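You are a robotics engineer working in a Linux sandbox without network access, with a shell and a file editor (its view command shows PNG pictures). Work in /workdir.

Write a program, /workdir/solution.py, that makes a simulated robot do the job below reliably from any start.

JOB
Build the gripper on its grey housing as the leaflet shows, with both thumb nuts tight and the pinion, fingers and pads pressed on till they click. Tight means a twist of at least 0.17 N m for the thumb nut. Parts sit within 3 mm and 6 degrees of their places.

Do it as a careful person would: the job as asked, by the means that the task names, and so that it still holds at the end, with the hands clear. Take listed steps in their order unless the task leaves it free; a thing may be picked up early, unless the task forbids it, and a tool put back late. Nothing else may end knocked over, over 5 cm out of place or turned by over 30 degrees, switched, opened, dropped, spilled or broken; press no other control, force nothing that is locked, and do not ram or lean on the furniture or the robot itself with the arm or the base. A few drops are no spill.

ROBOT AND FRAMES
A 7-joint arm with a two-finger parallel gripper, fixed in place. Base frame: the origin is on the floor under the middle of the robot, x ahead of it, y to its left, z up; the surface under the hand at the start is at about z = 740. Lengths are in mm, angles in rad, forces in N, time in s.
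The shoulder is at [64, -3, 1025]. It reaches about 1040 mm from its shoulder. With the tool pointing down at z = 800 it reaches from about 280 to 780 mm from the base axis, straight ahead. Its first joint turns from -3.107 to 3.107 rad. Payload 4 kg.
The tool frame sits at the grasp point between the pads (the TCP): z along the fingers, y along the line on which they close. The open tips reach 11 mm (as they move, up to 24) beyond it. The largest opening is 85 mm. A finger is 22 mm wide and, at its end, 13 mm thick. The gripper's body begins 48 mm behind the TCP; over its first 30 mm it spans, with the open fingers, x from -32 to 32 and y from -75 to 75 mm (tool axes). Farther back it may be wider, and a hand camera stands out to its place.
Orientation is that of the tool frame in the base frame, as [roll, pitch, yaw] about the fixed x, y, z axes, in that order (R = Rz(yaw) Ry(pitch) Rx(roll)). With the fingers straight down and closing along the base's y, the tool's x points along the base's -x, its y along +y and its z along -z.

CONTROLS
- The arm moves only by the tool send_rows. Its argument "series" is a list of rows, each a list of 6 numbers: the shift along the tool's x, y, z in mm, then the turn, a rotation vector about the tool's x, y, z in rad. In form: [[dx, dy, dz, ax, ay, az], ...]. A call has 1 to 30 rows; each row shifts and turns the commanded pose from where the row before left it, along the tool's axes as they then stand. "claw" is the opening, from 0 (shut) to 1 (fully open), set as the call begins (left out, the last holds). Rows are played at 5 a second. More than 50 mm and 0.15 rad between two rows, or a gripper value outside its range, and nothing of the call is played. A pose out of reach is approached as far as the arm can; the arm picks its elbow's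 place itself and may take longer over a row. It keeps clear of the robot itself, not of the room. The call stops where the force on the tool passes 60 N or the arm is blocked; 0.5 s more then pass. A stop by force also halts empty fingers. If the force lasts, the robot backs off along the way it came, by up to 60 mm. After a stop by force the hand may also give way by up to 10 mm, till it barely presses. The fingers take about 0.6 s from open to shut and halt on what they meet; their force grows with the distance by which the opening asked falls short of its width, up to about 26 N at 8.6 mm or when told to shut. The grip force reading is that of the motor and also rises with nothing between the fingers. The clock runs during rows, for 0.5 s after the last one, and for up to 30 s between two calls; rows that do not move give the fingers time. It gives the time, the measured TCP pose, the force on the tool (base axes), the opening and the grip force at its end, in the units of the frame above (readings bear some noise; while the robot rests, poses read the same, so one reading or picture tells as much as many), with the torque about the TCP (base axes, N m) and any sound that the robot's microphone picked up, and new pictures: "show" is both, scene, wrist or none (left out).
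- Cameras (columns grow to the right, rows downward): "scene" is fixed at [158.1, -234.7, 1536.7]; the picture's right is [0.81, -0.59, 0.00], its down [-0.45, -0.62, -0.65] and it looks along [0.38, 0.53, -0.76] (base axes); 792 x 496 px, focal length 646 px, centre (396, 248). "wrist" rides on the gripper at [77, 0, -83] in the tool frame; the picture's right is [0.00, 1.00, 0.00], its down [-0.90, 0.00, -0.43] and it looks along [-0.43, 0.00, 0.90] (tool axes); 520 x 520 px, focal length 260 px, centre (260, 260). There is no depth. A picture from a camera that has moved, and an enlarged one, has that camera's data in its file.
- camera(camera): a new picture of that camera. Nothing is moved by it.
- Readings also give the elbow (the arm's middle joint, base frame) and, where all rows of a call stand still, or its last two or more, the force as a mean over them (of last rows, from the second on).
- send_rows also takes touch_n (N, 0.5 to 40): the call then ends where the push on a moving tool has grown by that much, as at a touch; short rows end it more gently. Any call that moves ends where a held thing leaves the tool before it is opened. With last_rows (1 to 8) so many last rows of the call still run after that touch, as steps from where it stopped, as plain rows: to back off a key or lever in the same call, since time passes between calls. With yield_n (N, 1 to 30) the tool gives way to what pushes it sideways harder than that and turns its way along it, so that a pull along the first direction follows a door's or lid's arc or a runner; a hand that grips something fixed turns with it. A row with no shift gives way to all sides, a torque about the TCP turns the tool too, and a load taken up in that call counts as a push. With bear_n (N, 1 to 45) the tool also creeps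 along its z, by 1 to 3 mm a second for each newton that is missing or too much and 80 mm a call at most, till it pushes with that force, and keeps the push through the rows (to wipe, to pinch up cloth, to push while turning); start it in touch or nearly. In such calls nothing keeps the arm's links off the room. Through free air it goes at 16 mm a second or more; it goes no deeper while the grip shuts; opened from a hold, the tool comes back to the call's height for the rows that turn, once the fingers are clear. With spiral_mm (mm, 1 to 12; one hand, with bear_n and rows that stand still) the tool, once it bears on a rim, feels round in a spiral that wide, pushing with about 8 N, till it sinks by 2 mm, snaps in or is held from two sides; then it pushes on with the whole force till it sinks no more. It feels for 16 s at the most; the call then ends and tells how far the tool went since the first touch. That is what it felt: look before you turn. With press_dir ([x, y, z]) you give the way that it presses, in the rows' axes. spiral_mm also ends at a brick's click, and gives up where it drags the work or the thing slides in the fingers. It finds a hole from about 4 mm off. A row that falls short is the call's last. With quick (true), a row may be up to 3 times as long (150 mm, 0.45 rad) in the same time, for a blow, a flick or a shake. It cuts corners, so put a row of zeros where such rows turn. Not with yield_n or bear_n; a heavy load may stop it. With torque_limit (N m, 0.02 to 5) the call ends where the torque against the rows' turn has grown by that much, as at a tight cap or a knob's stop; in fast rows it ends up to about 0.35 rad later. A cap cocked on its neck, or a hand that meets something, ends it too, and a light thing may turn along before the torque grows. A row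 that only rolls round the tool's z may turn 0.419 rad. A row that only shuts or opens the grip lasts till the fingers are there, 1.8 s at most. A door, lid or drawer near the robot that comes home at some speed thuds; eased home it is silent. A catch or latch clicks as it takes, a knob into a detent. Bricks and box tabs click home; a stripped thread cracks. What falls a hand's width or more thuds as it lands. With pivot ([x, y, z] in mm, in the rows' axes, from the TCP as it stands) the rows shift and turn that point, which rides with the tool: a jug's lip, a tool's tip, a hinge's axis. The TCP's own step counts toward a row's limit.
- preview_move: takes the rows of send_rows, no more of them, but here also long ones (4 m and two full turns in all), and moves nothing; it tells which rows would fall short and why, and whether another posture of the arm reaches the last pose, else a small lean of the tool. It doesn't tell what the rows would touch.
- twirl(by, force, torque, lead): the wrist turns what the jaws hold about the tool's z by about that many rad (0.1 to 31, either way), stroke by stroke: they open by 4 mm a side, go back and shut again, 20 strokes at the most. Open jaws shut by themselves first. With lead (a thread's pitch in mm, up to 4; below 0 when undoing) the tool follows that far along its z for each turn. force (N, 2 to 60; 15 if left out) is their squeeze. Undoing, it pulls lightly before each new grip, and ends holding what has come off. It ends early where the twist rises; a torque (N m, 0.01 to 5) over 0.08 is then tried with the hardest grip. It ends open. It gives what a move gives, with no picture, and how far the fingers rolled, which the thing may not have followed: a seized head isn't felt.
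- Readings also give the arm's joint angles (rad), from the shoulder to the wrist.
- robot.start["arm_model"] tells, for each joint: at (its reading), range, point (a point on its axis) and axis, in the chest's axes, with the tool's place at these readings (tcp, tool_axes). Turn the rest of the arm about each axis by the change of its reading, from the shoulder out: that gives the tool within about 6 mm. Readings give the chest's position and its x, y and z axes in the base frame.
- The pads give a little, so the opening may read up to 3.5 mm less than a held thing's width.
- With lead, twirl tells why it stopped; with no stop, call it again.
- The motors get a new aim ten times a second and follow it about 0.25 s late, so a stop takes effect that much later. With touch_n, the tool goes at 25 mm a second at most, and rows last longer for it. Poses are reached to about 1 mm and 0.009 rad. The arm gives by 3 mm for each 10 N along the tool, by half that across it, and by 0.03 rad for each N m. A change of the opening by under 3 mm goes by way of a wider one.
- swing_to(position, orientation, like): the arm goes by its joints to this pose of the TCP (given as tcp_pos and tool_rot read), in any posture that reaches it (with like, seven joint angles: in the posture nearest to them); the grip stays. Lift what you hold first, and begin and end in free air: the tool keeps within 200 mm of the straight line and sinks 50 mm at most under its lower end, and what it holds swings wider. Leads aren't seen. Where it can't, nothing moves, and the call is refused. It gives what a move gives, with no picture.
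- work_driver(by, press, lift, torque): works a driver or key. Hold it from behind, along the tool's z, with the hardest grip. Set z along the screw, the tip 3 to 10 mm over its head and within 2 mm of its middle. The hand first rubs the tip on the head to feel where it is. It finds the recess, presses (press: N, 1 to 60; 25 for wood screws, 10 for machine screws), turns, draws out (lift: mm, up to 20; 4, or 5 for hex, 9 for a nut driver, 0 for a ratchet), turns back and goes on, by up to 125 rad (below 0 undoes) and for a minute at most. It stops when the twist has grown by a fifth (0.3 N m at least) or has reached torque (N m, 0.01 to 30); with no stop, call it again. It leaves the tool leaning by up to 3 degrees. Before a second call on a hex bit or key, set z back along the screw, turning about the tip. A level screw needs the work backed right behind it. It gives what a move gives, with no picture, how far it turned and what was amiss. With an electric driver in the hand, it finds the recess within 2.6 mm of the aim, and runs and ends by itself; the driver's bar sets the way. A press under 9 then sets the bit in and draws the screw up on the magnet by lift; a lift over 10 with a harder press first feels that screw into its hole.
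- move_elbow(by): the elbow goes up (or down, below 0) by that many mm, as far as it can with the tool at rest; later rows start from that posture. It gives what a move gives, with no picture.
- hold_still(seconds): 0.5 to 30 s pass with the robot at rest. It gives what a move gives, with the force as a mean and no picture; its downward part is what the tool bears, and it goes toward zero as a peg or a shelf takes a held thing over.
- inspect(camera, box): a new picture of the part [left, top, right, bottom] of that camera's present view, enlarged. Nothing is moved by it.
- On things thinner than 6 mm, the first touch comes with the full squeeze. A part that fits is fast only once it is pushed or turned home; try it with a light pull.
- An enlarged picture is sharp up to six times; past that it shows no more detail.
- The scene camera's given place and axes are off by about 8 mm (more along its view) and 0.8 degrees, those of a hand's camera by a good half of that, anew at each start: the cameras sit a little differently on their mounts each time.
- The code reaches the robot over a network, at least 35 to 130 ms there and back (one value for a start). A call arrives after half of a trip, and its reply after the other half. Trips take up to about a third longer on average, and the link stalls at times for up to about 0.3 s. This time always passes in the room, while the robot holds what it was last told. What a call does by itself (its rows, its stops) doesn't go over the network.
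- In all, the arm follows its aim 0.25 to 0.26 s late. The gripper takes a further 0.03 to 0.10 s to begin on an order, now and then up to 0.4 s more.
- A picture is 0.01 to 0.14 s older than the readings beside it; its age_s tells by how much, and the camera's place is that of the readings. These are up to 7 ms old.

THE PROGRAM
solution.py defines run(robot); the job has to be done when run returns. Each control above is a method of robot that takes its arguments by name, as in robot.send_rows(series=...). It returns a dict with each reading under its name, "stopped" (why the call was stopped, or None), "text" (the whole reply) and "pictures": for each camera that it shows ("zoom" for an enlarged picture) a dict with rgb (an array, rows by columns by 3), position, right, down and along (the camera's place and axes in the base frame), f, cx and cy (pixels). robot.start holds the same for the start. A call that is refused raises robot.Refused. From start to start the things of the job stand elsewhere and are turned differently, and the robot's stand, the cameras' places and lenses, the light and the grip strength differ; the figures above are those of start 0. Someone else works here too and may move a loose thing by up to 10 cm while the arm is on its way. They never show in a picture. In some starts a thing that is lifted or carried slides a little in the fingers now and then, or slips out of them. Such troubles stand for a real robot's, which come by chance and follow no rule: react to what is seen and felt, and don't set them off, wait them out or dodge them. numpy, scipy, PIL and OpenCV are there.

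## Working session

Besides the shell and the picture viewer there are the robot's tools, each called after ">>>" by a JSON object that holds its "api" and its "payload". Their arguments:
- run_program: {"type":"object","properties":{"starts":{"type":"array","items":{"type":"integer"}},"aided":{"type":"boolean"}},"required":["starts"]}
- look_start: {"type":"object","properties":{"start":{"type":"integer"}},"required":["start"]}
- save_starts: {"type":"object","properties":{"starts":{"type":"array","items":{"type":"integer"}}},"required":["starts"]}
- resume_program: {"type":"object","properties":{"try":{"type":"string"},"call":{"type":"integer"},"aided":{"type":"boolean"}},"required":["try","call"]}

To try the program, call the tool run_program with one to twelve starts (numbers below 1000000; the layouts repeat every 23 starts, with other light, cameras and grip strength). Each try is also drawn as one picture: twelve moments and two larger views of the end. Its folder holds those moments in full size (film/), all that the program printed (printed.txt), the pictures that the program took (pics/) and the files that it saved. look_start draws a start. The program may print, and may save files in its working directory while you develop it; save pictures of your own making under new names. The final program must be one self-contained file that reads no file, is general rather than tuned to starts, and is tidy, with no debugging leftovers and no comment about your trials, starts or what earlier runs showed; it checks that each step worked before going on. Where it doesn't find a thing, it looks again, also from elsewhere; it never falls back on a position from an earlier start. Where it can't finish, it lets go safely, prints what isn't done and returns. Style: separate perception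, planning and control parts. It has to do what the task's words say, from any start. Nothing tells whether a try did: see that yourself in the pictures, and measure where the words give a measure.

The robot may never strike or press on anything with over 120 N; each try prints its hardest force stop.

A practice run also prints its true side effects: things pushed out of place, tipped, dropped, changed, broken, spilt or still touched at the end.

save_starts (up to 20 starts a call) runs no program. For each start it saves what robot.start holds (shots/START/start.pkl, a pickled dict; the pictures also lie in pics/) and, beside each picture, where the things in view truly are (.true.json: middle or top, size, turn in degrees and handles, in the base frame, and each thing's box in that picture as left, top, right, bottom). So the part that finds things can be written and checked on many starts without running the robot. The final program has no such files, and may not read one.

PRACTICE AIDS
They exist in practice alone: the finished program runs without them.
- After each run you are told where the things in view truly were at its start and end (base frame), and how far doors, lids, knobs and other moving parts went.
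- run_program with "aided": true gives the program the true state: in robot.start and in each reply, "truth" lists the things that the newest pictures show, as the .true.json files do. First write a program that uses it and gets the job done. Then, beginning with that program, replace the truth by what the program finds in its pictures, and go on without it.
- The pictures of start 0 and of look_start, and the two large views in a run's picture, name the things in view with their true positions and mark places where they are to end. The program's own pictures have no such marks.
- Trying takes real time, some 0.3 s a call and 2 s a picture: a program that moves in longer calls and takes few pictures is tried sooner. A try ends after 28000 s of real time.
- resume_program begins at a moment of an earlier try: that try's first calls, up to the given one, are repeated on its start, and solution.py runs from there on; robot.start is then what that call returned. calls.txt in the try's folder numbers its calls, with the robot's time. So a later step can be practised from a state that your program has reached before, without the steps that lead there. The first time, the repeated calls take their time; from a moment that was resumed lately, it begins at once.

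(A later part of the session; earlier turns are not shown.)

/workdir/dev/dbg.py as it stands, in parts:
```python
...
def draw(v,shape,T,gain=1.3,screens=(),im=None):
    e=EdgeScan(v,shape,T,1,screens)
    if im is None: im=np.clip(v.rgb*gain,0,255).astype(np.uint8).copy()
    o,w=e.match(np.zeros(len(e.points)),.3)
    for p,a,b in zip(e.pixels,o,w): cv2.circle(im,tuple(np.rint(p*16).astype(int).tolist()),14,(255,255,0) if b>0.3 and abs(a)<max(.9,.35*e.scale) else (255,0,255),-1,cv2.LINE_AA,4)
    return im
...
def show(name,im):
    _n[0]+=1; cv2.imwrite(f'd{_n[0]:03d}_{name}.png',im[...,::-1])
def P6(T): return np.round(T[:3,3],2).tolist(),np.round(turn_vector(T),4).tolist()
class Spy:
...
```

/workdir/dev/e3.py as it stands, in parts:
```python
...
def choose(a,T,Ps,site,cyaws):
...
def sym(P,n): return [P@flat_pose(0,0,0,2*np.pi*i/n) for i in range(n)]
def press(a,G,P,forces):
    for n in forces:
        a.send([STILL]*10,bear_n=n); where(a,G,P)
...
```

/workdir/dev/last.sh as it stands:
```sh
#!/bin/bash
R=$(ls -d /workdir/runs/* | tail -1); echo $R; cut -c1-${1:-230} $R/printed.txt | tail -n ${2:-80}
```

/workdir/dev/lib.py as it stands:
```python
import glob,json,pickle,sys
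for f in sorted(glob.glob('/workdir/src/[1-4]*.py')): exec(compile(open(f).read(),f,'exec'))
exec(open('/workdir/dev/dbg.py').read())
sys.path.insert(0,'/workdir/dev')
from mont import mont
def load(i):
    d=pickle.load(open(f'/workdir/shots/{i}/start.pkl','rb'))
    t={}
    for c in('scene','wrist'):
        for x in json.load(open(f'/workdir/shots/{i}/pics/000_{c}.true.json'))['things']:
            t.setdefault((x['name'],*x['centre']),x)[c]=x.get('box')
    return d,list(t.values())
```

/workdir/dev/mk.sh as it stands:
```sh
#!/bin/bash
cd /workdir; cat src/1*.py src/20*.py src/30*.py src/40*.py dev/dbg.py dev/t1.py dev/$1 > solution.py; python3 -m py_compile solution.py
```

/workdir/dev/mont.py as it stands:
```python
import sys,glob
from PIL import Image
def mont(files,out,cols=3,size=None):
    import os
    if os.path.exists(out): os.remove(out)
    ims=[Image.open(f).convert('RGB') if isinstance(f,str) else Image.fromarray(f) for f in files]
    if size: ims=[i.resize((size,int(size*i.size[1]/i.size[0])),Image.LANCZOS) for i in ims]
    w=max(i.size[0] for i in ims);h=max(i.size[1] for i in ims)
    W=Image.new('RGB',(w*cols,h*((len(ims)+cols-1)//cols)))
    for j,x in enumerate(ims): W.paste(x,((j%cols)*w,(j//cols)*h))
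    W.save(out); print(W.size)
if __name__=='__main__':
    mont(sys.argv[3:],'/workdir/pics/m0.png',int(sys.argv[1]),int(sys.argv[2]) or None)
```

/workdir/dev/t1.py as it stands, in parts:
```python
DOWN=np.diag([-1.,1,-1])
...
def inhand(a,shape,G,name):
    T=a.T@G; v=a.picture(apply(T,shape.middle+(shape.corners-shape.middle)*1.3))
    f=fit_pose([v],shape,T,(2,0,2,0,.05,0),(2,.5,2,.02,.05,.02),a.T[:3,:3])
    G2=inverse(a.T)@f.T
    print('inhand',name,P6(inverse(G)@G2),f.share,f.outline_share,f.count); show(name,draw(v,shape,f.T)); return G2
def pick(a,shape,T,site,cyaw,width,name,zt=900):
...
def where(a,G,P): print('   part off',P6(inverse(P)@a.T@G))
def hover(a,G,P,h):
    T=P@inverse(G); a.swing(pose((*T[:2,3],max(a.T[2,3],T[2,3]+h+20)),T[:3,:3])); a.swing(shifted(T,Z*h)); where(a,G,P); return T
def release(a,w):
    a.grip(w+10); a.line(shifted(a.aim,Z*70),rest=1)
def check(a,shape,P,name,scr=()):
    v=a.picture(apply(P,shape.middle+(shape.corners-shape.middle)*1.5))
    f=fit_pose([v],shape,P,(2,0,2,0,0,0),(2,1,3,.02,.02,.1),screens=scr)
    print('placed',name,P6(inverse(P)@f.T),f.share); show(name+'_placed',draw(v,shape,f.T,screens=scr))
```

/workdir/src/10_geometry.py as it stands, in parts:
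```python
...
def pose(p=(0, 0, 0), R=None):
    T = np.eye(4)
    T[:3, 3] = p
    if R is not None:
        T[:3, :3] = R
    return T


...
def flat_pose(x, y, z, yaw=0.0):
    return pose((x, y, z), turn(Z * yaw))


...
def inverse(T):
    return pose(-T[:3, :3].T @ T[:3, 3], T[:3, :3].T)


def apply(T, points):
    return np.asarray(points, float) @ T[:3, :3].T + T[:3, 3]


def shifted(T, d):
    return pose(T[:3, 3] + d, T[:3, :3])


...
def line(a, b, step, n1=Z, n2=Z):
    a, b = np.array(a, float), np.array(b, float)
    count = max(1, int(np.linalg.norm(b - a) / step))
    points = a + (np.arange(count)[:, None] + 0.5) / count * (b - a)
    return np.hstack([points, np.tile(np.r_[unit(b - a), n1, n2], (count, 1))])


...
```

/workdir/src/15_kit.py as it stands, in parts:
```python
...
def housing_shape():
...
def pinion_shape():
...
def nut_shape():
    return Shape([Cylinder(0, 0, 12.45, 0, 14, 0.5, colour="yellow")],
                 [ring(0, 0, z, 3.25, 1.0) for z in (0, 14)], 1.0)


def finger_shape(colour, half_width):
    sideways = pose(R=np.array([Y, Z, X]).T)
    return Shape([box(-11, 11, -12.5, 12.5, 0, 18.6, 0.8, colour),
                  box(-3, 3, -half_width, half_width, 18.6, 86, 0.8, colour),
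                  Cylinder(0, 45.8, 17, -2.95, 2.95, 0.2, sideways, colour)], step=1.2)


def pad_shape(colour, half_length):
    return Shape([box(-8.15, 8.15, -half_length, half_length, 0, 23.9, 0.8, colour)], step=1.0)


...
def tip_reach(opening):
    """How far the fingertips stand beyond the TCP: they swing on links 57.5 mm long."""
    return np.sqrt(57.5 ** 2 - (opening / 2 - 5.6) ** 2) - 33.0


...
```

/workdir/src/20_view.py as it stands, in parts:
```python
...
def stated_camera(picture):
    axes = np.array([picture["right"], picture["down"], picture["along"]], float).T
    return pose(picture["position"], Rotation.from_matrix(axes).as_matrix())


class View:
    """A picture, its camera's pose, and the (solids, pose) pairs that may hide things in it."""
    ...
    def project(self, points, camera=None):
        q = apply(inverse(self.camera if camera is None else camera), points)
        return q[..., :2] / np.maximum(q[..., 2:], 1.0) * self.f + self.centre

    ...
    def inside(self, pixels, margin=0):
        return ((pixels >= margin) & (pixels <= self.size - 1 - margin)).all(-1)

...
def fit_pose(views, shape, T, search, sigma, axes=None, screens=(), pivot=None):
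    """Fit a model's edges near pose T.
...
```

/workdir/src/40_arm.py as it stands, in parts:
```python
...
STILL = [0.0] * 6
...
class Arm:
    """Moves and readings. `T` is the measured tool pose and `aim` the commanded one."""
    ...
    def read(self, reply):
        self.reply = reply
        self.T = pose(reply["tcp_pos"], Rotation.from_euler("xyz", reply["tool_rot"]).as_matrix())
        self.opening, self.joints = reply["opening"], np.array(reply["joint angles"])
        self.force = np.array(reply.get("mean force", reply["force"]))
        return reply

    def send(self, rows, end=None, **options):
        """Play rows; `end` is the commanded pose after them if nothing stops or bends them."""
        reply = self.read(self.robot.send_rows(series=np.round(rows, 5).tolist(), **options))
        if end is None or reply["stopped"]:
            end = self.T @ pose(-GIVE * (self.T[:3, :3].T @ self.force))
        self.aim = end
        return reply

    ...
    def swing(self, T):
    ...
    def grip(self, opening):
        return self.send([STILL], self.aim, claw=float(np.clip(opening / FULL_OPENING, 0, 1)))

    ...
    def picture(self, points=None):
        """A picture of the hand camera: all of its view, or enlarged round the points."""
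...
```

View /workdir/pics/m0.png

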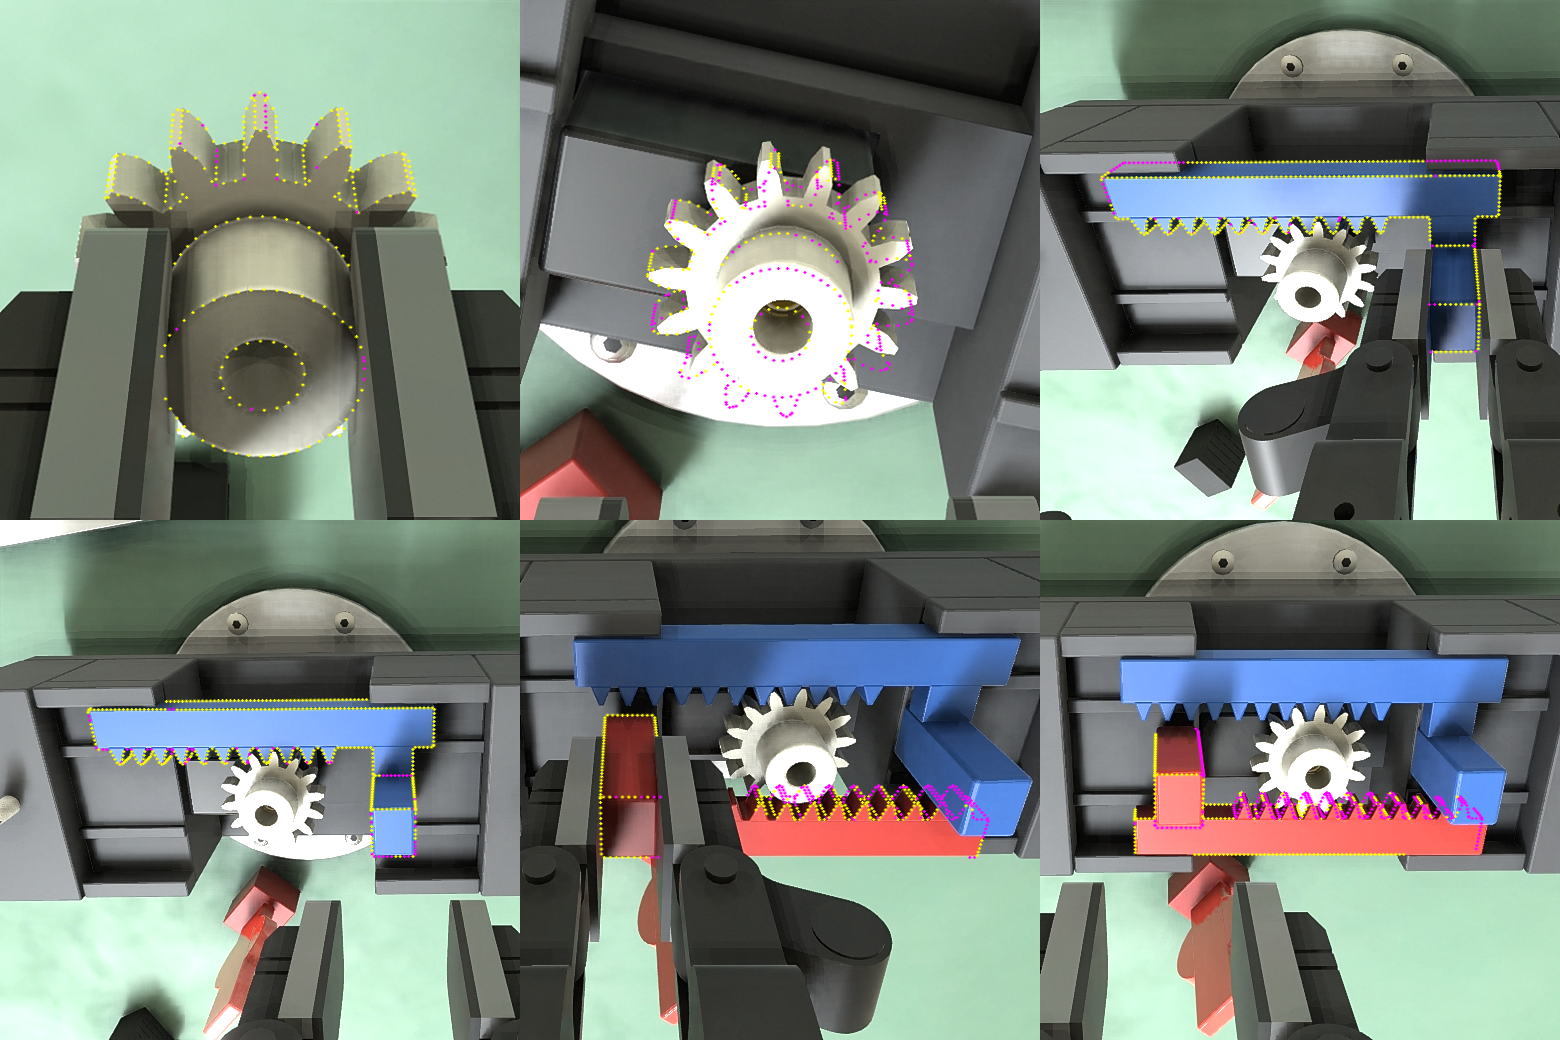

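```bash
cd /workdir/dev; cat >> lib.py <<'EOF'
from PIL import Image
def runviews(R,mount=None):
    out=[]; m0=None
    for j in sorted(glob.glob(f'/workdir/runs/{R}*/pics/*.json')):
        if 'true' in j: continue
        p=json.load(open(j)); p['rgb']=np.array(Image.open(j[:-4]+'png').convert('RGB')); v=View(p,stated_camera(p)); v.name=j.split('/')[-1]; out.append(v)
    return out
EOF
cat > a1.py <<'EOF'
from lib import *
vs=runviews('011')
H=flat_pose(571.78,170.14,740.3,-1.5716); s=pinion_shape(); ims=[]
for v in vs[14:]:
    P=H@pose((0,0,66.9))
    if not v.inside(v.project(P[:3,3]),10): continue
    f=fit_pose([v],s,P,(6,6,0,0,0,.23),(9,9,9,.001,.001,.5))
    if f and f.share>.5: print(v.name,P6(inverse(P)@f.T),f.share); ims.append(draw(v,s,f.T,1.0))
mont(ims,'/workdir/pics/m0.png',3,520)
EOF
python3 a1.py; sed -n 40,47p ../runs/011*/printed.txt | cut -c1-150
```

```text
079_zoom.json ([1.96, 2.93, -3.59], [0.0, -0.0, 0.1103]) 0.7100737100737101
100_zoom.json ([2.21, 4.09, -3.54], [0.0, -0.0, 0.126]) 0.7094430992736077
105_zoom.json ([1.74, 4.2, -3.55], [0.0, -0.0, 0.1264]) 0.7120535714285714
114_zoom.json ([-2.32, 3.18, -1.73], [0.0, 0.0, 0.1402]) 0.6537530266343826
118_zoom.json ([-1.17, 2.05, -3.47], [0.0, 0.0, 0.1305]) 0.5093896713615024
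(1560, 1040)
  #41 swing  t=79.0 p=[570.7, 169.6, 901.0] F=[-0.2, -0.5, -0.1] o=15.9
  #42 swing  t=80.2 p=[571.0, 169.8, 850.8] F=[0.4, 0.7, 0.2] o=15.9
   part off ([-0.32, -0.34, 10.9], [-0.0035, -0.0012, 0.0013])
  #43 send_ {'touch_n': 5} t=81.6 p=[571.4, 169.8, 839.5] F=[-0.3, -0.7, 0.1] o=15.2 heard: snap stopped in row 2: the force on the tool changed by as
   part off ([-0.64, -0.59, -0.4], [-0.0035, -0.0012, 0.0013])
  #44 send_ {'bear_n': 10} t=84.2 p=[572.0, 170.0, 839.7] F=[-2.97, -1.02, 9.41] o=15.2
   part off ([-1.0, -1.15, -0.19], [-0.0043, -0.0006, 0.0003])
  #45 send_ {'bear_n': 18} t=86.8 p=[572.3, 169.9, 839.4] F=[-3.89, -1.6, 16.58] o=15.2
```

```bash
cd /workdir; python3 - <<'EOF'
import pickle,re
d=pickle.load(open('shots/17/start.pkl','rb'))
st=[l for l in open('runs/011_start17/printed.txt') if l.startswith('STATE')][0][6:].strip().replace(']] [[',']],[[')
p={k:(v if k!='rgb' else None) for k,v in d['pictures']['wrist'].items()}
import numpy as np
p={k:(np.array(v).tolist() if v is not None else None) for k,v in p.items()}
e3=open('dev/e3.py').read().split('def run')[0]
open('dev/s17.py','w').write(e3+f'''
def resume(robot):
    st=dict(robot.start); st['arm_model']={d['arm_model']!r}
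    p={p!r}; p['rgb']=np.zeros((520,520,3),np.uint8); st['pictures']={{'wrist':p}}
    robot=Spy(robot); robot.start=st
    a=Arm(robot); a.mount,H=map(np.array,({st}))
    return robot,a,H
''')
EOF
cat dev/s17.py > dev/e4.py; cat >> dev/e4.py <<'EOF'
def run(robot):
    robot,a,H=resume(robot)
    scr=[(housing_shape().solids,H)]
    s=nut_shape()
    for k,xy in ((1,(534,-57)),(-1,(713,-111))):
        T=flat_pose(*xy,740,np.pi)
        P=H@flat_pose(80*k,0,82.2,np.pi+1.57)
        G=pick(a,s,T,(0,0,2.5),0,25,'nut',915); T=hover(a,G,P,11)
        a.line(shifted(T,Z*3),speed=10,touch_n=3,rest=2); where(a,G,P)
        press(a,G,P,(4,))
        inhand(a,s,G,'nuton')
        for i in range(3):
            r=a.read(robot.twirl(by=31,force=15,torque=0.25,lead=1.0)); print(r['text'][-600:]); where(a,G,P); a.aim=a.T
            v=a.picture(apply(P,s.corners*2)); f=fit_pose([v],s,P,(1,1,7,0,0,0),(1,1,5,.05,.05,.01)); print(P6(inverse(P)@f.T),f.share); show('nut',draw(v,s,f.T,1))
            if 'twist' in r['text'] or r['stopped']: break
        release(a,25); a.line(shifted(a.aim,Z*30))
EOF
dev/mk.sh e4.py
```

```text
(no output)
```

>>> {"api": "resume_program", "payload": {"try": "011_start17", "call": 102, "aided": true}}

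```text
start 17: the program ran to its end; ended at 587 s after 44 calls; force stops 0; side effects: none; picture: runs/012_start17/film.png
truly, at the start (base frame, mm): servo middle [403.0, 338.0, 764.0], turned -83.0 degrees; slotted cover middle [681.0, 214.0, 744.0], turned 98.0 degrees; toothed rack middle [544.0, 413.0, 757.0], turned 98.0 degrees; toothed rack middle [440.0, 27.0, 757.0], turned 14.0 degrees; pinion middle [542.0, 315.0, 749.0], turned 157.0 degrees; gripper finger middle [495.0, 192.0, 783.0], turned 50.0 degrees; rubber pad middle [415.0, 261.0, 752.0], turned 117.0 degrees; thumb nut middle [713.0, -111.0, 747.0], turned -13.0 degrees; gripper finger middle [676.0, 53.0, 783.0], turned -50.0 degrees; sensor pad middle [577.0, 7.0, 752.0], turned 159.0 degrees; thumb nut middle [534.0, -57.0, 747.0], turned -168.0 degrees
truly, at the end (base frame, mm): servo middle [572.0, 180.0, 790.0], turned -90.0 degrees; slotted cover middle [573.0, 171.0, 819.0], turned 90.0 degrees; toothed rack middle [562.0, 168.0, 821.0], turned -90.0 degrees; toothed rack middle [583.0, 171.0, 821.0], turned 90.0 degrees; pinion middle [572.0, 170.0, 816.0], turned 123.0 degrees; gripper finger middle [495.0, 192.0, 783.0], turned 50.0 degrees; rubber pad middle [415.0, 261.0, 752.0], turned 117.0 degrees; thumb nut middle [572.0, 250.0, 830.0], turned -39.0 degrees; gripper finger middle [676.0, 53.0, 783.0], turned -50.0 degrees; sensor pad middle [577.0, 7.0, 752.0], turned 159.0 degrees; thumb nut middle [572.0, 90.0, 830.0], turned 166.0 degrees; leaflet middle [897.0, 81.0, 873.0], turned -91.0 degrees
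096774193549 0.8266666666666667 124
  #36 twirl {'by': 31, 'force': 15, 'torque': 0.25, 'lead': 1.0} t=461.7 p=[572.1, 249.9, 854.4] F=[0.23, -0.18, 0.22] o=37.7 fingers rolled: 15.359 strokes: 6
time_s: 461.7
tcp_pos: [572.1, 249.9, 854.4]
tool_rot: [3.133, 0.0, -2.794]
force: [0.6, 0.1, 0.0]
mean force: [0.23, -0.18, 0.22]
ft_torque: [0.01, -0.02, -0.03]
opening: 37.7
finger_force: 0.0
joint angles: [0.799, 0.859, 0.688, 1.33, -0.565, 1.147, -2.847]
elbow: [292.8, 222.8, 1296.6]
chest position: [-0.1, -0.1, 1024.8]
chest axes: [[1.0, 0.0, 0.0], [0.0, 1.0, 0.0], [0.0, 0.0, 1.0]]
fingers rolled: 15.359
strokes: 6
   part off ([-0.26, -0.01, 4.7], [0.004, -0.0065, -2.7963])
([0.15, 0.33, 4.41], [0.0009, -0.001, -0.0]) 0.859375
  #38 twirl {'by': 31, 'force': 15, 'torque': 0.25, 'lead': 1.0} t=532.8 p=[572.2, 250.0, 853.0] F=[0.08, 0.07, 0.03] o=36.7 fingers rolled: 15.708 strokes: 6
time_s: 532.8
tcp_pos: [572.2, 250.0, 853.0]
tool_rot: [3.136, 0.012, -2.801]
force: [-0.4, 0.3, 1.0]
mean force: [0.08, 0.07, 0.03]
ft_torque: [0.0, 0.03, -0.01]
opening: 36.7
finger_force: 0.0
joint angles: [0.806, 0.853, 0.689, 1.347, -0.567, 1.124, -2.85]
elbow: [285.7, 227.5, 1296.5]
chest position: [-0.1, -0.1, 1024.8]
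chest axes: [[1.0, 0.0, 0.0], [0.0, 1.0, 0.0], [0.0, 0.0, 1.0]]
fingers rolled: 15.708
strokes: 6
   part off ([-0.69, -0.14, 3.3], [-0.0135, -0.0052, -2.8033])
([-0.25, 0.25, 1.83], [0.001, 0.0123, -0.0]) 0.859375
  #40 twirl {'by': 31, 'force': 15, 'torque': 0.25, 'lead': 1.0} t=583.8 p=[572.2, 249.8, 851.8] F=[-0.06, 0.1, 0.11] o=36.7 fingers rolled: 7.33 strokes: 5 stopped: the twist at the wrist rose to the torque asked for
time_s: 583.8
tcp_pos: [572.2, 249.8, 851.8]
tool_rot: [-3.135, -0.005, -0.056]
force: [-0.2, 0.5, -0.3]
mean force: [-0.06, 0.1, 0.11]
ft_torque: [-0.02, -0.01, 0.0]
opening: 36.7
finger_force: 0.1
joint angles: [0.457, 0.785, 0.014, 1.323, -0.014, 1.026, -0.496]
elbow: [327.8, 125.0, 1322.2]
chest position: [-0.1, -0.1, 1024.8]
chest axes: [[1.0, 0.0, 0.0], [0.0, 1.0, 0.0], [0.0, 0.0, 1.0]]
fingers rolled: 7.33
strokes: 5
stopped: the twist at the wrist rose to the torque asked for
   part off ([-0.43, 0.16, 2.1], [-0.01, 0.0073, -0.0583])
([0.4, 0.01, 0.19], [-0.0045, 0.0177, 0.0]) 0.796875
  #42 send_ {'claw': 0.4117647058823529} t=585.2 p=[572.2, 249.9, 851.8] F=[-0.05, 0.05, -0.1] o=35.3
  #43 send_  t=586.5 p=[571.0, 248.4, 922.3] F=[-0.3, 0.4, 0.2] o=35.3
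  #44 send_  t=587.3 p=[570.4, 248.4, 950.6] F=[0.9, 0.3, -0.5] o=35.3
```

```bash
cd /workdir; dev/last.sh 700 200 | grep -v swing
```

```text
/workdir/runs/012_start17
  #2 send_ {'claw': 0.4588235294117647} t=185.4 p=[534.1, -56.8, 915.1] F=[0.18, -0.03, 0.04] o=39.7
nut ([534.09, -56.83, 740.0], [-0.0, -0.0, -3.1414]) 0.8661417322834646
  #5 send_ {'touch_n': 8} t=189.4 p=[533.8, -55.4, 766.8] F=[-0.04, -0.09, -0.5] o=39.7
err ([-0.29, -1.43, -0.22], [0.0036, -0.002, 0.0002])
  #6 send_ {'claw': 0.0} t=190.4 p=[533.9, -55.4, 766.9] F=[0.35, 0.06, 0.06] o=24.8
  #7 send_  t=192.2 p=[534.2, -56.5, 914.3] F=[-0.56, -0.03, 0.61] o=24.8
inhand nut ([1.51, -0.28, -1.29], [0.0046, -0.0115, 0.0001]) 0.6916666666666667 0.6197183098591549 120
   part off ([0.03, -0.16, 10.61], [0.0, -0.0, 0.0017])
  #11 send_ {'touch_n': 3} t=196.5 p=[571.5, 89.9, 855.4] F=[-0.2, -0.3, 1.1] o=24.8 stopped in row 4: the force on the tool changed by as much as was asked; the commanded pose now lies on the row's line, as far along as the tool got
   part off ([-0.07, 0.14, 6.11], [0.0, -0.0, 0.0017])
  #12 send_ {'bear_n': 4} t=199.1 p=[571.4, 89.9, 855.4] F=[-0.61, -2.07, 3.41] o=24.8
   part off ([-0.02, 0.09, 6.11], [-0.002, 0.002, 0.0017])
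inhand nuton ([0.05, -0.11, 0.12], [0.0045, 0.0181, -0.0001]) 0.7560975609756098 0.7567567567567568 123
  #14 twirl {'by': 31, 'force': 15, 'torque': 0.25, 'lead': 1.0} t=261.3 p=[571.8, 90.1, 853.7] F=[-0.14, -0.08, -0.02] o=37.2 fingers rolled: 15.882 strokes: 6
time_s: 261.3
tcp_pos: [571.8, 90.1, 853.7]
tool_rot: [-3.14, 0.01, 2.96]
force: [-0.3, 0.5, -0.5]
mean force: [-0.14, -0.08, -0.02]
ft_torque: [-0.01, 0.01, 0.02]
opening: 37.2
finger_force: 0.0
joint angles: [0.661, 0.808, 0.855, 1.555, -0.663, 1.079, -2.965]
elbow: [307.5, 182.3, 1312.4]
chest position: [-0.1, -0.1, 1024.8]
chest axes: [[1.0, 0.0, 0.0], [0.0, 1.0, 0.0], [0.0, 0.0, 1.0]]
fingers rolled: 15.882
strokes: 6
   part off ([-0.0, 0.07, 4.41], [0.0121, 0.0019, 2.9617])
([0.17, 0.22, 4.35], [0.0035, -0.0005, -0.0]) 0.8671875
  #16 twirl {'by': 31, 'force': 15, 'torque': 0.25, 'lead': 1.0} t=331.8 p=[572.2, 90.1, 851.7] F=[0.21, -0.07, 0.0] o=36.8 fingers rolled: 15.708 strokes: 6
time_s: 331.8
tcp_pos: [572.2, 90.1, 851.7]
tool_rot: [-3.135, 0.007, 2.946]
force: [0.0, 0.2, 0.5]
mean force: [0.21, -0.07, 0.0]
ft_torque: [0.04, -0.01, 0.02]
opening: 36.8
finger_force: 0.1
joint angles: [0.667, 0.817, 0.864, 1.55, -0.668, 1.084, -2.979]
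elbow: [311.4, 184.4, 1310.2]
chest position: [-0.1, -0.1, 1024.8]
chest axes: [[1.0, 0.0, 0.0], [0.0, 1.0, 0.0], [0.0, 0.0, 1.0]]
fingers rolled: 15.708
strokes: 6
   part off ([-0.3, 0.18, 2.41], [0.0069, -0.0051, 2.9477])
([0.23, 0.21, 2.32], [0.0018, -0.0062, -0.0]) 0.859375
  #18 twirl {'by': 31, 'force': 15, 'torque': 0.25, 'lead': 1.0} t=372.4 p=[572.2, 90.3, 850.8] F=[0.31, 0.25, -0.2] o=36.0 fingers rolled: 5.986 strokes: 4 stopped: the twist at the wrist rose to the torque asked for
time_s: 372.4
tcp_pos: [572.2, 90.3, 850.8]
tool_rot: [-3.131, 0.004, -2.747]
force: [1.0, -0.2, 0.2]
mean force: [0.31, 0.25, -0.2]
ft_torque: [-0.01, 0.01, -0.04]
opening: 36.0
finger_force: 0.1
joint angles: [0.595, 0.773, 0.721, 1.546, -0.559, 1.03, -2.475]
elbow: [310.6, 162.8, 1321.2]
chest position: [-0.1, -0.1, 1024.8]
chest axes: [[1.0, 0.0, 0.0], [0.0, 1.0, 0.0], [0.0, 0.0, 1.0]]
fingers rolled: 5.986
strokes: 4
stopped: the twist at the wrist rose to the torque asked for
   part off ([-0.38, 0.19, 1.51], [-0.0047, 0.0091, -2.7453])
([-0.45, 0.23, 0.68], [-0.0048, 0.0164, 0.0]) 0.8818897637795275
  #20 send_ {'claw': 0.4117647058823529} t=373.2 p=[572.2, 90.3, 850.8] F=[-0.21, -0.06, 0.03] o=36.0
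  #21 send_  t=374.4 p=[572.2, 90.2, 921.2] F=[0.2, 0.1, 0.0] o=36.0
  #22 send_  t=375.2 p=[572.0, 90.3, 951.6] F=[-0.6, -1.0, 0.2] o=36.0
  #24 send_ {'claw': 0.4588235294117647} t=385.1 p=[713.1, -110.6, 915.2] F=[0.02, -0.14, 0.02] o=38.7
nut ([712.77, -111.02, 740.0], [-0.0, -0.0, -3.1415]) 0.8661417322834646
  #27 send_ {'touch_n': 8} t=389.0 p=[712.9, -111.1, 767.2] F=[-0.02, 0.17, 0.04] o=38.7
err ([0.13, 0.08, -0.62], [-0.0036, -0.002, -0.0039])
  #28 send_ {'claw': 0.0} t=390.2 p=[713.0, -111.0, 767.4] F=[0.0, 0.0, 0.13] o=24.8
  #29 send_  t=392.0 p=[712.3, -110.5, 915.0] F=[-0.39, -0.04, 0.25] o=24.8
inhand nut ([0.69, -0.26, -0.36], [0.004, -0.0158, 0.0]) 0.7083333333333334 0.6056338028169014 120
   part off ([0.37, 0.14, 10.6], [0.0, -0.0, 0.0017])
  #33 send_ {'touch_n': 3} t=397.7 p=[572.0, 250.3, 856.1] F=[0.0, 0.5, -0.2] o=24.8 stopped in row 5: the force on the tool changed by as much as was asked; the commanded pose now lies on the row's line, as far along as the tool got
   part off ([-0.03, -0.06, 6.4], [0.0, -0.0, 0.0017])
  #34 send_ {'bear_n': 4} t=400.4 p=[572.0, 250.3, 856.1] F=[-0.72, -0.3, 3.38] o=24.8
   part off ([-0.03, -0.06, 6.4], [0.0, -0.0, 0.0017])
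inhand nuton ([-0.4, -0.24, -0.15], [0.0033, 0.0451, 0.0001]) 0.8387096774193549 0.8266666666666667 124
  #36 twirl {'by': 31, 'force': 15, 'torque': 0.25, 'lead': 1.0} t=461.7 p=[572.1, 249.9, 854.4] F=[0.23, -0.18, 0.22] o=37.7 fingers rolled: 15.359 strokes: 6
time_s: 461.7
tcp_pos: [572.1, 249.9, 854.4]
tool_rot: [3.133, 0.0, -2.794]
force: [0.6, 0.1, 0.0]
mean force: [0.23, -0.18, 0.22]
ft_torque: [0.01, -0.02, -0.03]
opening: 37.7
finger_force: 0.0
joint angles: [0.799, 0.859, 0.688, 1.33, -0.565, 1.147, -2.847]
elbow: [292.8, 222.8, 1296.6]
chest position: [-0.1, -0.1, 1024.8]
chest axes: [[1.0, 0.0, 0.0], [0.0, 1.0, 0.0], [0.0, 0.0, 1.0]]
fingers rolled: 15.359
strokes: 6
   part off ([-0.26, -0.01, 4.7], [0.004, -0.0065, -2.7963])
([0.15, 0.33, 4.41], [0.0009, -0.001, -0.0]) 0.859375
  #38 twirl {'by': 31, 'force': 15, 'torque': 0.25, 'lead': 1.0} t=532.8 p=[572.2, 250.0, 853.0] F=[0.08, 0.07, 0.03] o=36.7 fingers rolled: 15.708 strokes: 6
time_s: 532.8
tcp_pos: [572.2, 250.0, 853.0]
tool_rot: [3.136, 0.012, -2.801]
force: [-0.4, 0.3, 1.0]
mean force: [0.08, 0.07, 0.03]
ft_torque: [0.0, 0.03, -0.01]
opening: 36.7
finger_force: 0.0
joint angles: [0.806, 0.853, 0.689, 1.347, -0.567, 1.124, -2.85]
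elbow: [285.7, 227.5, 1296.5]
chest position: [-0.1, -0.1, 1024.8]
chest axes: [[1.0, 0.0, 0.0], [0.0, 1.0, 0.0], [0.0, 0.0, 1.0]]
fingers rolled: 15.708
strokes: 6
   part off ([-0.69, -0.14, 3.3], [-0.0135, -0.0052, -2.8033])
([-0.25, 0.25, 1.83], [0.001, 0.0123, -0.0]) 0.859375
  #40 twirl {'by': 31, 'force': 15, 'torque': 0.25, 'lead': 1.0} t=583.8 p=[572.2, 249.8, 851.8] F=[-0.06, 0.1, 0.11] o=36.7 fingers rolled: 7.33 strokes: 5 stopped: the twist at the wrist rose to the torque asked for
time_s: 583.8
tcp_pos: [572.2, 249.8, 851.8]
tool_rot: [-3.135, -0.005, -0.056]
force: [-0.2, 0.5, -0.3]
mean force: [-0.06, 0.1, 0.11]
ft_torque: [-0.02, -0.01, 0.0]
opening: 36.7
finger_force: 0.1
joint angles: [0.457, 0.785, 0.014, 1.323, -0.014, 1.026, -0.496]
elbow: [327.8, 125.0, 1322.2]
chest position: [-0.1, -0.1, 1024.8]
chest axes: [[1.0, 0.0, 0.0], [0.0, 1.0, 0.0], [0.0, 0.0, 1.0]]
fingers rolled: 7.33
strokes: 5
stopped: the twist at the wrist rose to the torque asked for
   part off ([-0.43, 0.16, 2.1], [-0.01, 0.0073, -0.0583])
([0.4, 0.01, 0.19], [-0.0045, 0.0177, 0.0]) 0.796875
  #42 send_ {'claw': 0.4117647058823529} t=585.2 p=[572.2, 249.9, 851.8] F=[-0.05, 0.05, -0.1] o=35.3
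  #43 send_  t=586.5 p=[571.0, 248.4, 922.3] F=[-0.3, 0.4, 0.2] o=35.3
  #44 send_  t=587.3 p=[570.4, 248.4, 950.6] F=[0.9, 0.3, -0.5] o=35.3
```

```bash
cd /workdir; tail -3 runs/012_start17/calls.txt; cat dev/s17.py > dev/e5.py; cat >> dev/e5.py <<'EOF'
def run(robot):
    robot,a,H=resume(robot)
    scr=[(housing_shape().solids,H)]
    g=H@flat_pose(-80,0,82.2,np.pi+1.57)@pose((0,0,2.5+tip_reach(25)),DOWN)
    a.swing(shifted(g,Z*30)); a.swing(g); a.grip(0)
    for i in range(9):
        r=a.send([[0,0,0,0,0,.03],STILL,STILL,STILL]); print(r['ft_torque'],r['tool_rot'],r['finger_force'])
        if abs(r['ft_torque'][2])>.3: break
    release(a,25); a.line(shifted(a.aim,Z*60))
    for col,hw,k,T in (('blue',11,1,flat_pose(676,53,740,np.radians(-50))),('red',9,-1,flat_pose(495,192,740,np.radians(50)))):
        s=finger_shape(col,hw)
        c,P=choose(a,T,sym(H@pose((38*k,0,82.2)),2),(0,0,60),(np.pi/2,-np.pi/2))
        G=pick(a,s,T,(0,0,60),c,6,col,1010); T=hover(a,G,P,19)
        for i in range(12):
            r=a.line(shifted(a.aim,-Z*2),speed=10,rest=2); where(a,G,P)
            if 'heard' in r['text'] or a.force[2]>25: break
        inhand(a,s,G,col+'in')
        a.line(a.T,rest=2); where(a,G,P)
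        release(a,6); check(a,s,P,col,scr); a.line(shifted(a.aim,Z*30))
    for col,hw,k,T in (('yellow',15.6,1,flat_pose(577,7,740,np.radians(159))),('black',13.5,-1,flat_pose(415,261,740,np.radians(117)))):
        s=pad_shape(col,hw)
        c,P=choose(a,T,sym(H@pose((38*k,0,82.2+86-20)),2),(0,0,6),(np.pi/2,-np.pi/2))
        G=pick(a,s,T,(0,0,6),c,16.3,col,1010); T=hover(a,G,P,24)
        for i in range(16):
            r=a.line(shifted(a.aim,-Z*2),speed=10,rest=2); where(a,G,P)
            if 'heard' in r['text'] or a.force[2]>25: break
        inhand(a,s,G,col+'in')
        a.line(a.T,rest=2); where(a,G,P)
        release(a,16.3); check(a,s,P,col,scr)
EOF
dev/mk.sh e5.py
```

```text
144 585.2 s send_rows
145 586.5 s send_rows
146 587.3 s send_rows
```

>>> {"api": "resume_program", "payload": {"try": "012_start17", "call": 146, "aided": true}}

```text
start 17: the program ran to its end; ended at 740 s after 122 calls; force stops 0; side effects: none; picture: runs/013_start17/film.png
truly, at the start (base frame, mm): servo middle [403.0, 338.0, 764.0], turned -83.0 degrees; slotted cover middle [681.0, 214.0, 744.0], turned 98.0 degrees; toothed rack middle [544.0, 413.0, 757.0], turned 98.0 degrees; toothed rack middle [440.0, 27.0, 757.0], turned 14.0 degrees; pinion middle [542.0, 315.0, 749.0], turned 157.0 degrees; gripper finger middle [495.0, 192.0, 783.0], turned 50.0 degrees; rubber pad middle [415.0, 261.0, 752.0], turned 117.0 degrees; thumb nut middle [713.0, -111.0, 747.0], turned -13.0 degrees; gripper finger middle [676.0, 53.0, 783.0], turned -50.0 degrees; sensor pad middle [577.0, 7.0, 752.0], turned 159.0 degrees; thumb nut middle [534.0, -57.0, 747.0], turned -168.0 degrees
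truly, at the end (base frame, mm): servo middle [572.0, 180.0, 790.0], turned -91.0 degrees; slotted cover middle [573.0, 171.0, 819.0], turned 90.0 degrees; toothed rack middle [562.0, 168.0, 821.0], turned -90.0 degrees; toothed rack middle [583.0, 171.0, 821.0], turned 90.0 degrees; pinion middle [572.0, 170.0, 816.0], turned 123.0 degrees; gripper finger middle [608.0, 303.0, 748.0], turned -17.0 degrees; rubber pad middle [574.0, 224.0, 831.0], turned 141.0 degrees; thumb nut middle [572.0, 250.0, 830.0], turned -37.0 degrees; gripper finger middle [572.0, 133.0, 867.0], turned -90.0 degrees; sensor pad middle [545.0, 12.0, 748.0], turned 1.0 degrees; thumb nut middle [572.0, 90.0, 830.0], turned 172.0 degrees; leaflet middle [897.0, 81.0, 873.0], turned -91.0 degrees
7.8, 938.2] F=[-0.32, -0.05, -0.09] o=16.0
   part off ([-0.29, 0.01, 19.9], [-0.002, -0.0032, 0.0032])
  #104 send_  t=721.4 p=[571.3, 207.9, 936.1] F=[0.17, 0.26, -0.38] o=16.0
   part off ([-0.19, 0.01, 17.8], [-0.002, -0.0032, 0.0032])
  #105 send_  t=722.5 p=[571.1, 207.9, 934.1] F=[0.03, -0.09, 0.0] o=16.0
   part off ([-0.19, 0.21, 15.8], [-0.002, -0.0032, 0.0032])
  #106 send_  t=723.7 p=[571.3, 208.0, 932.0] F=[0.02, 0.01, 0.01] o=16.0
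   part off ([-0.09, 0.01, 13.7], [-0.002, -0.0032, 0.0032])
  #107 send_  t=724.9 p=[571.2, 208.2, 930.1] F=[0.05, 0.2, -0.36] o=16.0
   part off ([0.11, 0.11, 11.8], [-0.002, -0.0032, 0.0032])
  #108 send_  t=726.1 p=[571.2, 208.0, 928.2] F=[0.26, -0.04, -0.28] o=16.0
   part off ([-0.09, 0.11, 9.9], [-0.002, -0.0032, 0.0032])
  #109 send_  t=727.3 p=[571.1, 207.9, 926.1] F=[0.11, -0.07, 0.06] o=16.0
   part off ([-0.19, 0.21, 7.8], [-0.002, -0.0032, 0.0032])
  #110 send_  t=728.5 p=[571.2, 208.1, 923.9] F=[-0.23, 0.03, -0.12] o=16.0
   part off ([0.01, 0.11, 5.6], [-0.002, -0.0032, 0.0032])
  #111 send_  t=729.7 p=[571.2, 208.1, 921.8] F=[0.12, -0.11, -0.23] o=16.0
   part off ([0.01, 0.11, 3.5], [-0.002, -0.0032, 0.0032])
  #112 send_  t=730.9 p=[571.6, 208.2, 919.7] F=[-0.22, 0.3, -0.15] o=16.0
   part off ([0.11, -0.29, 1.4], [-0.002, -0.0032, 0.0032])
  #113 send_  t=732.1 p=[571.8, 207.3, 918.5] F=[-0.18, 0.07, -0.39] o=16.0
   part off ([-0.79, -0.49, 0.2], [-0.002, -0.0032, 0.0032])
  #114 send_  t=733.3 p=[571.6, 207.2, 916.5] F=[-0.17, -0.09, 0.24] o=16.0
   part off ([-0.89, -0.29, -1.8], [-0.002, -0.0032, 0.0032])
  #115 send_  t=734.5 p=[571.6, 207.4, 914.7] F=[0.08, -0.35, 0.11] o=16.0
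   part off ([-0.69, -0.29, -3.6], [-0.002, -0.0032, 0.0032])
  #116 send_  t=735.7 p=[571.3, 208.2, 912.6] F=[0.2, -0.21, -0.09] o=16.0
   part off ([0.11, 0.01, -5.7], [-0.002, -0.0032, 0.0032])
  #117 send_  t=736.9 p=[571.3, 208.4, 910.7] F=[-0.03, -0.07, 0.05] o=16.0
   part off ([0.31, 0.01, -7.6], [-0.002, -0.0032, 0.0032])
inhand blackin ([0.19, 0.03, -0.06], [-0.0187, 0.0023, -0.0033]) 0.8306451612903226 0.8240740740740741 124
  #119 send_  t=738.2 p=[571.3, 208.4, 910.8] F=[-0.16, -0.04, -0.53] o=16.0
   part off ([0.31, 0.01, -7.5], [-0.002, -0.0032, 0.0032])
  #120 send_ {'claw': 0.3094117647058824} t=739.2 p=[571.3, 208.4, 910.8] F=[0.0, -0.06, 0.34] o=25.9
  #121 send_  t=740.4 p=[570.4, 209.1, 981.5] F=[-0.2, 0.5, 0.1] o=25.9
placed black ([0.5, 1.96, 1.7], [0.0012, -0.0015, 0.0235]) 0.09333333333333334
```

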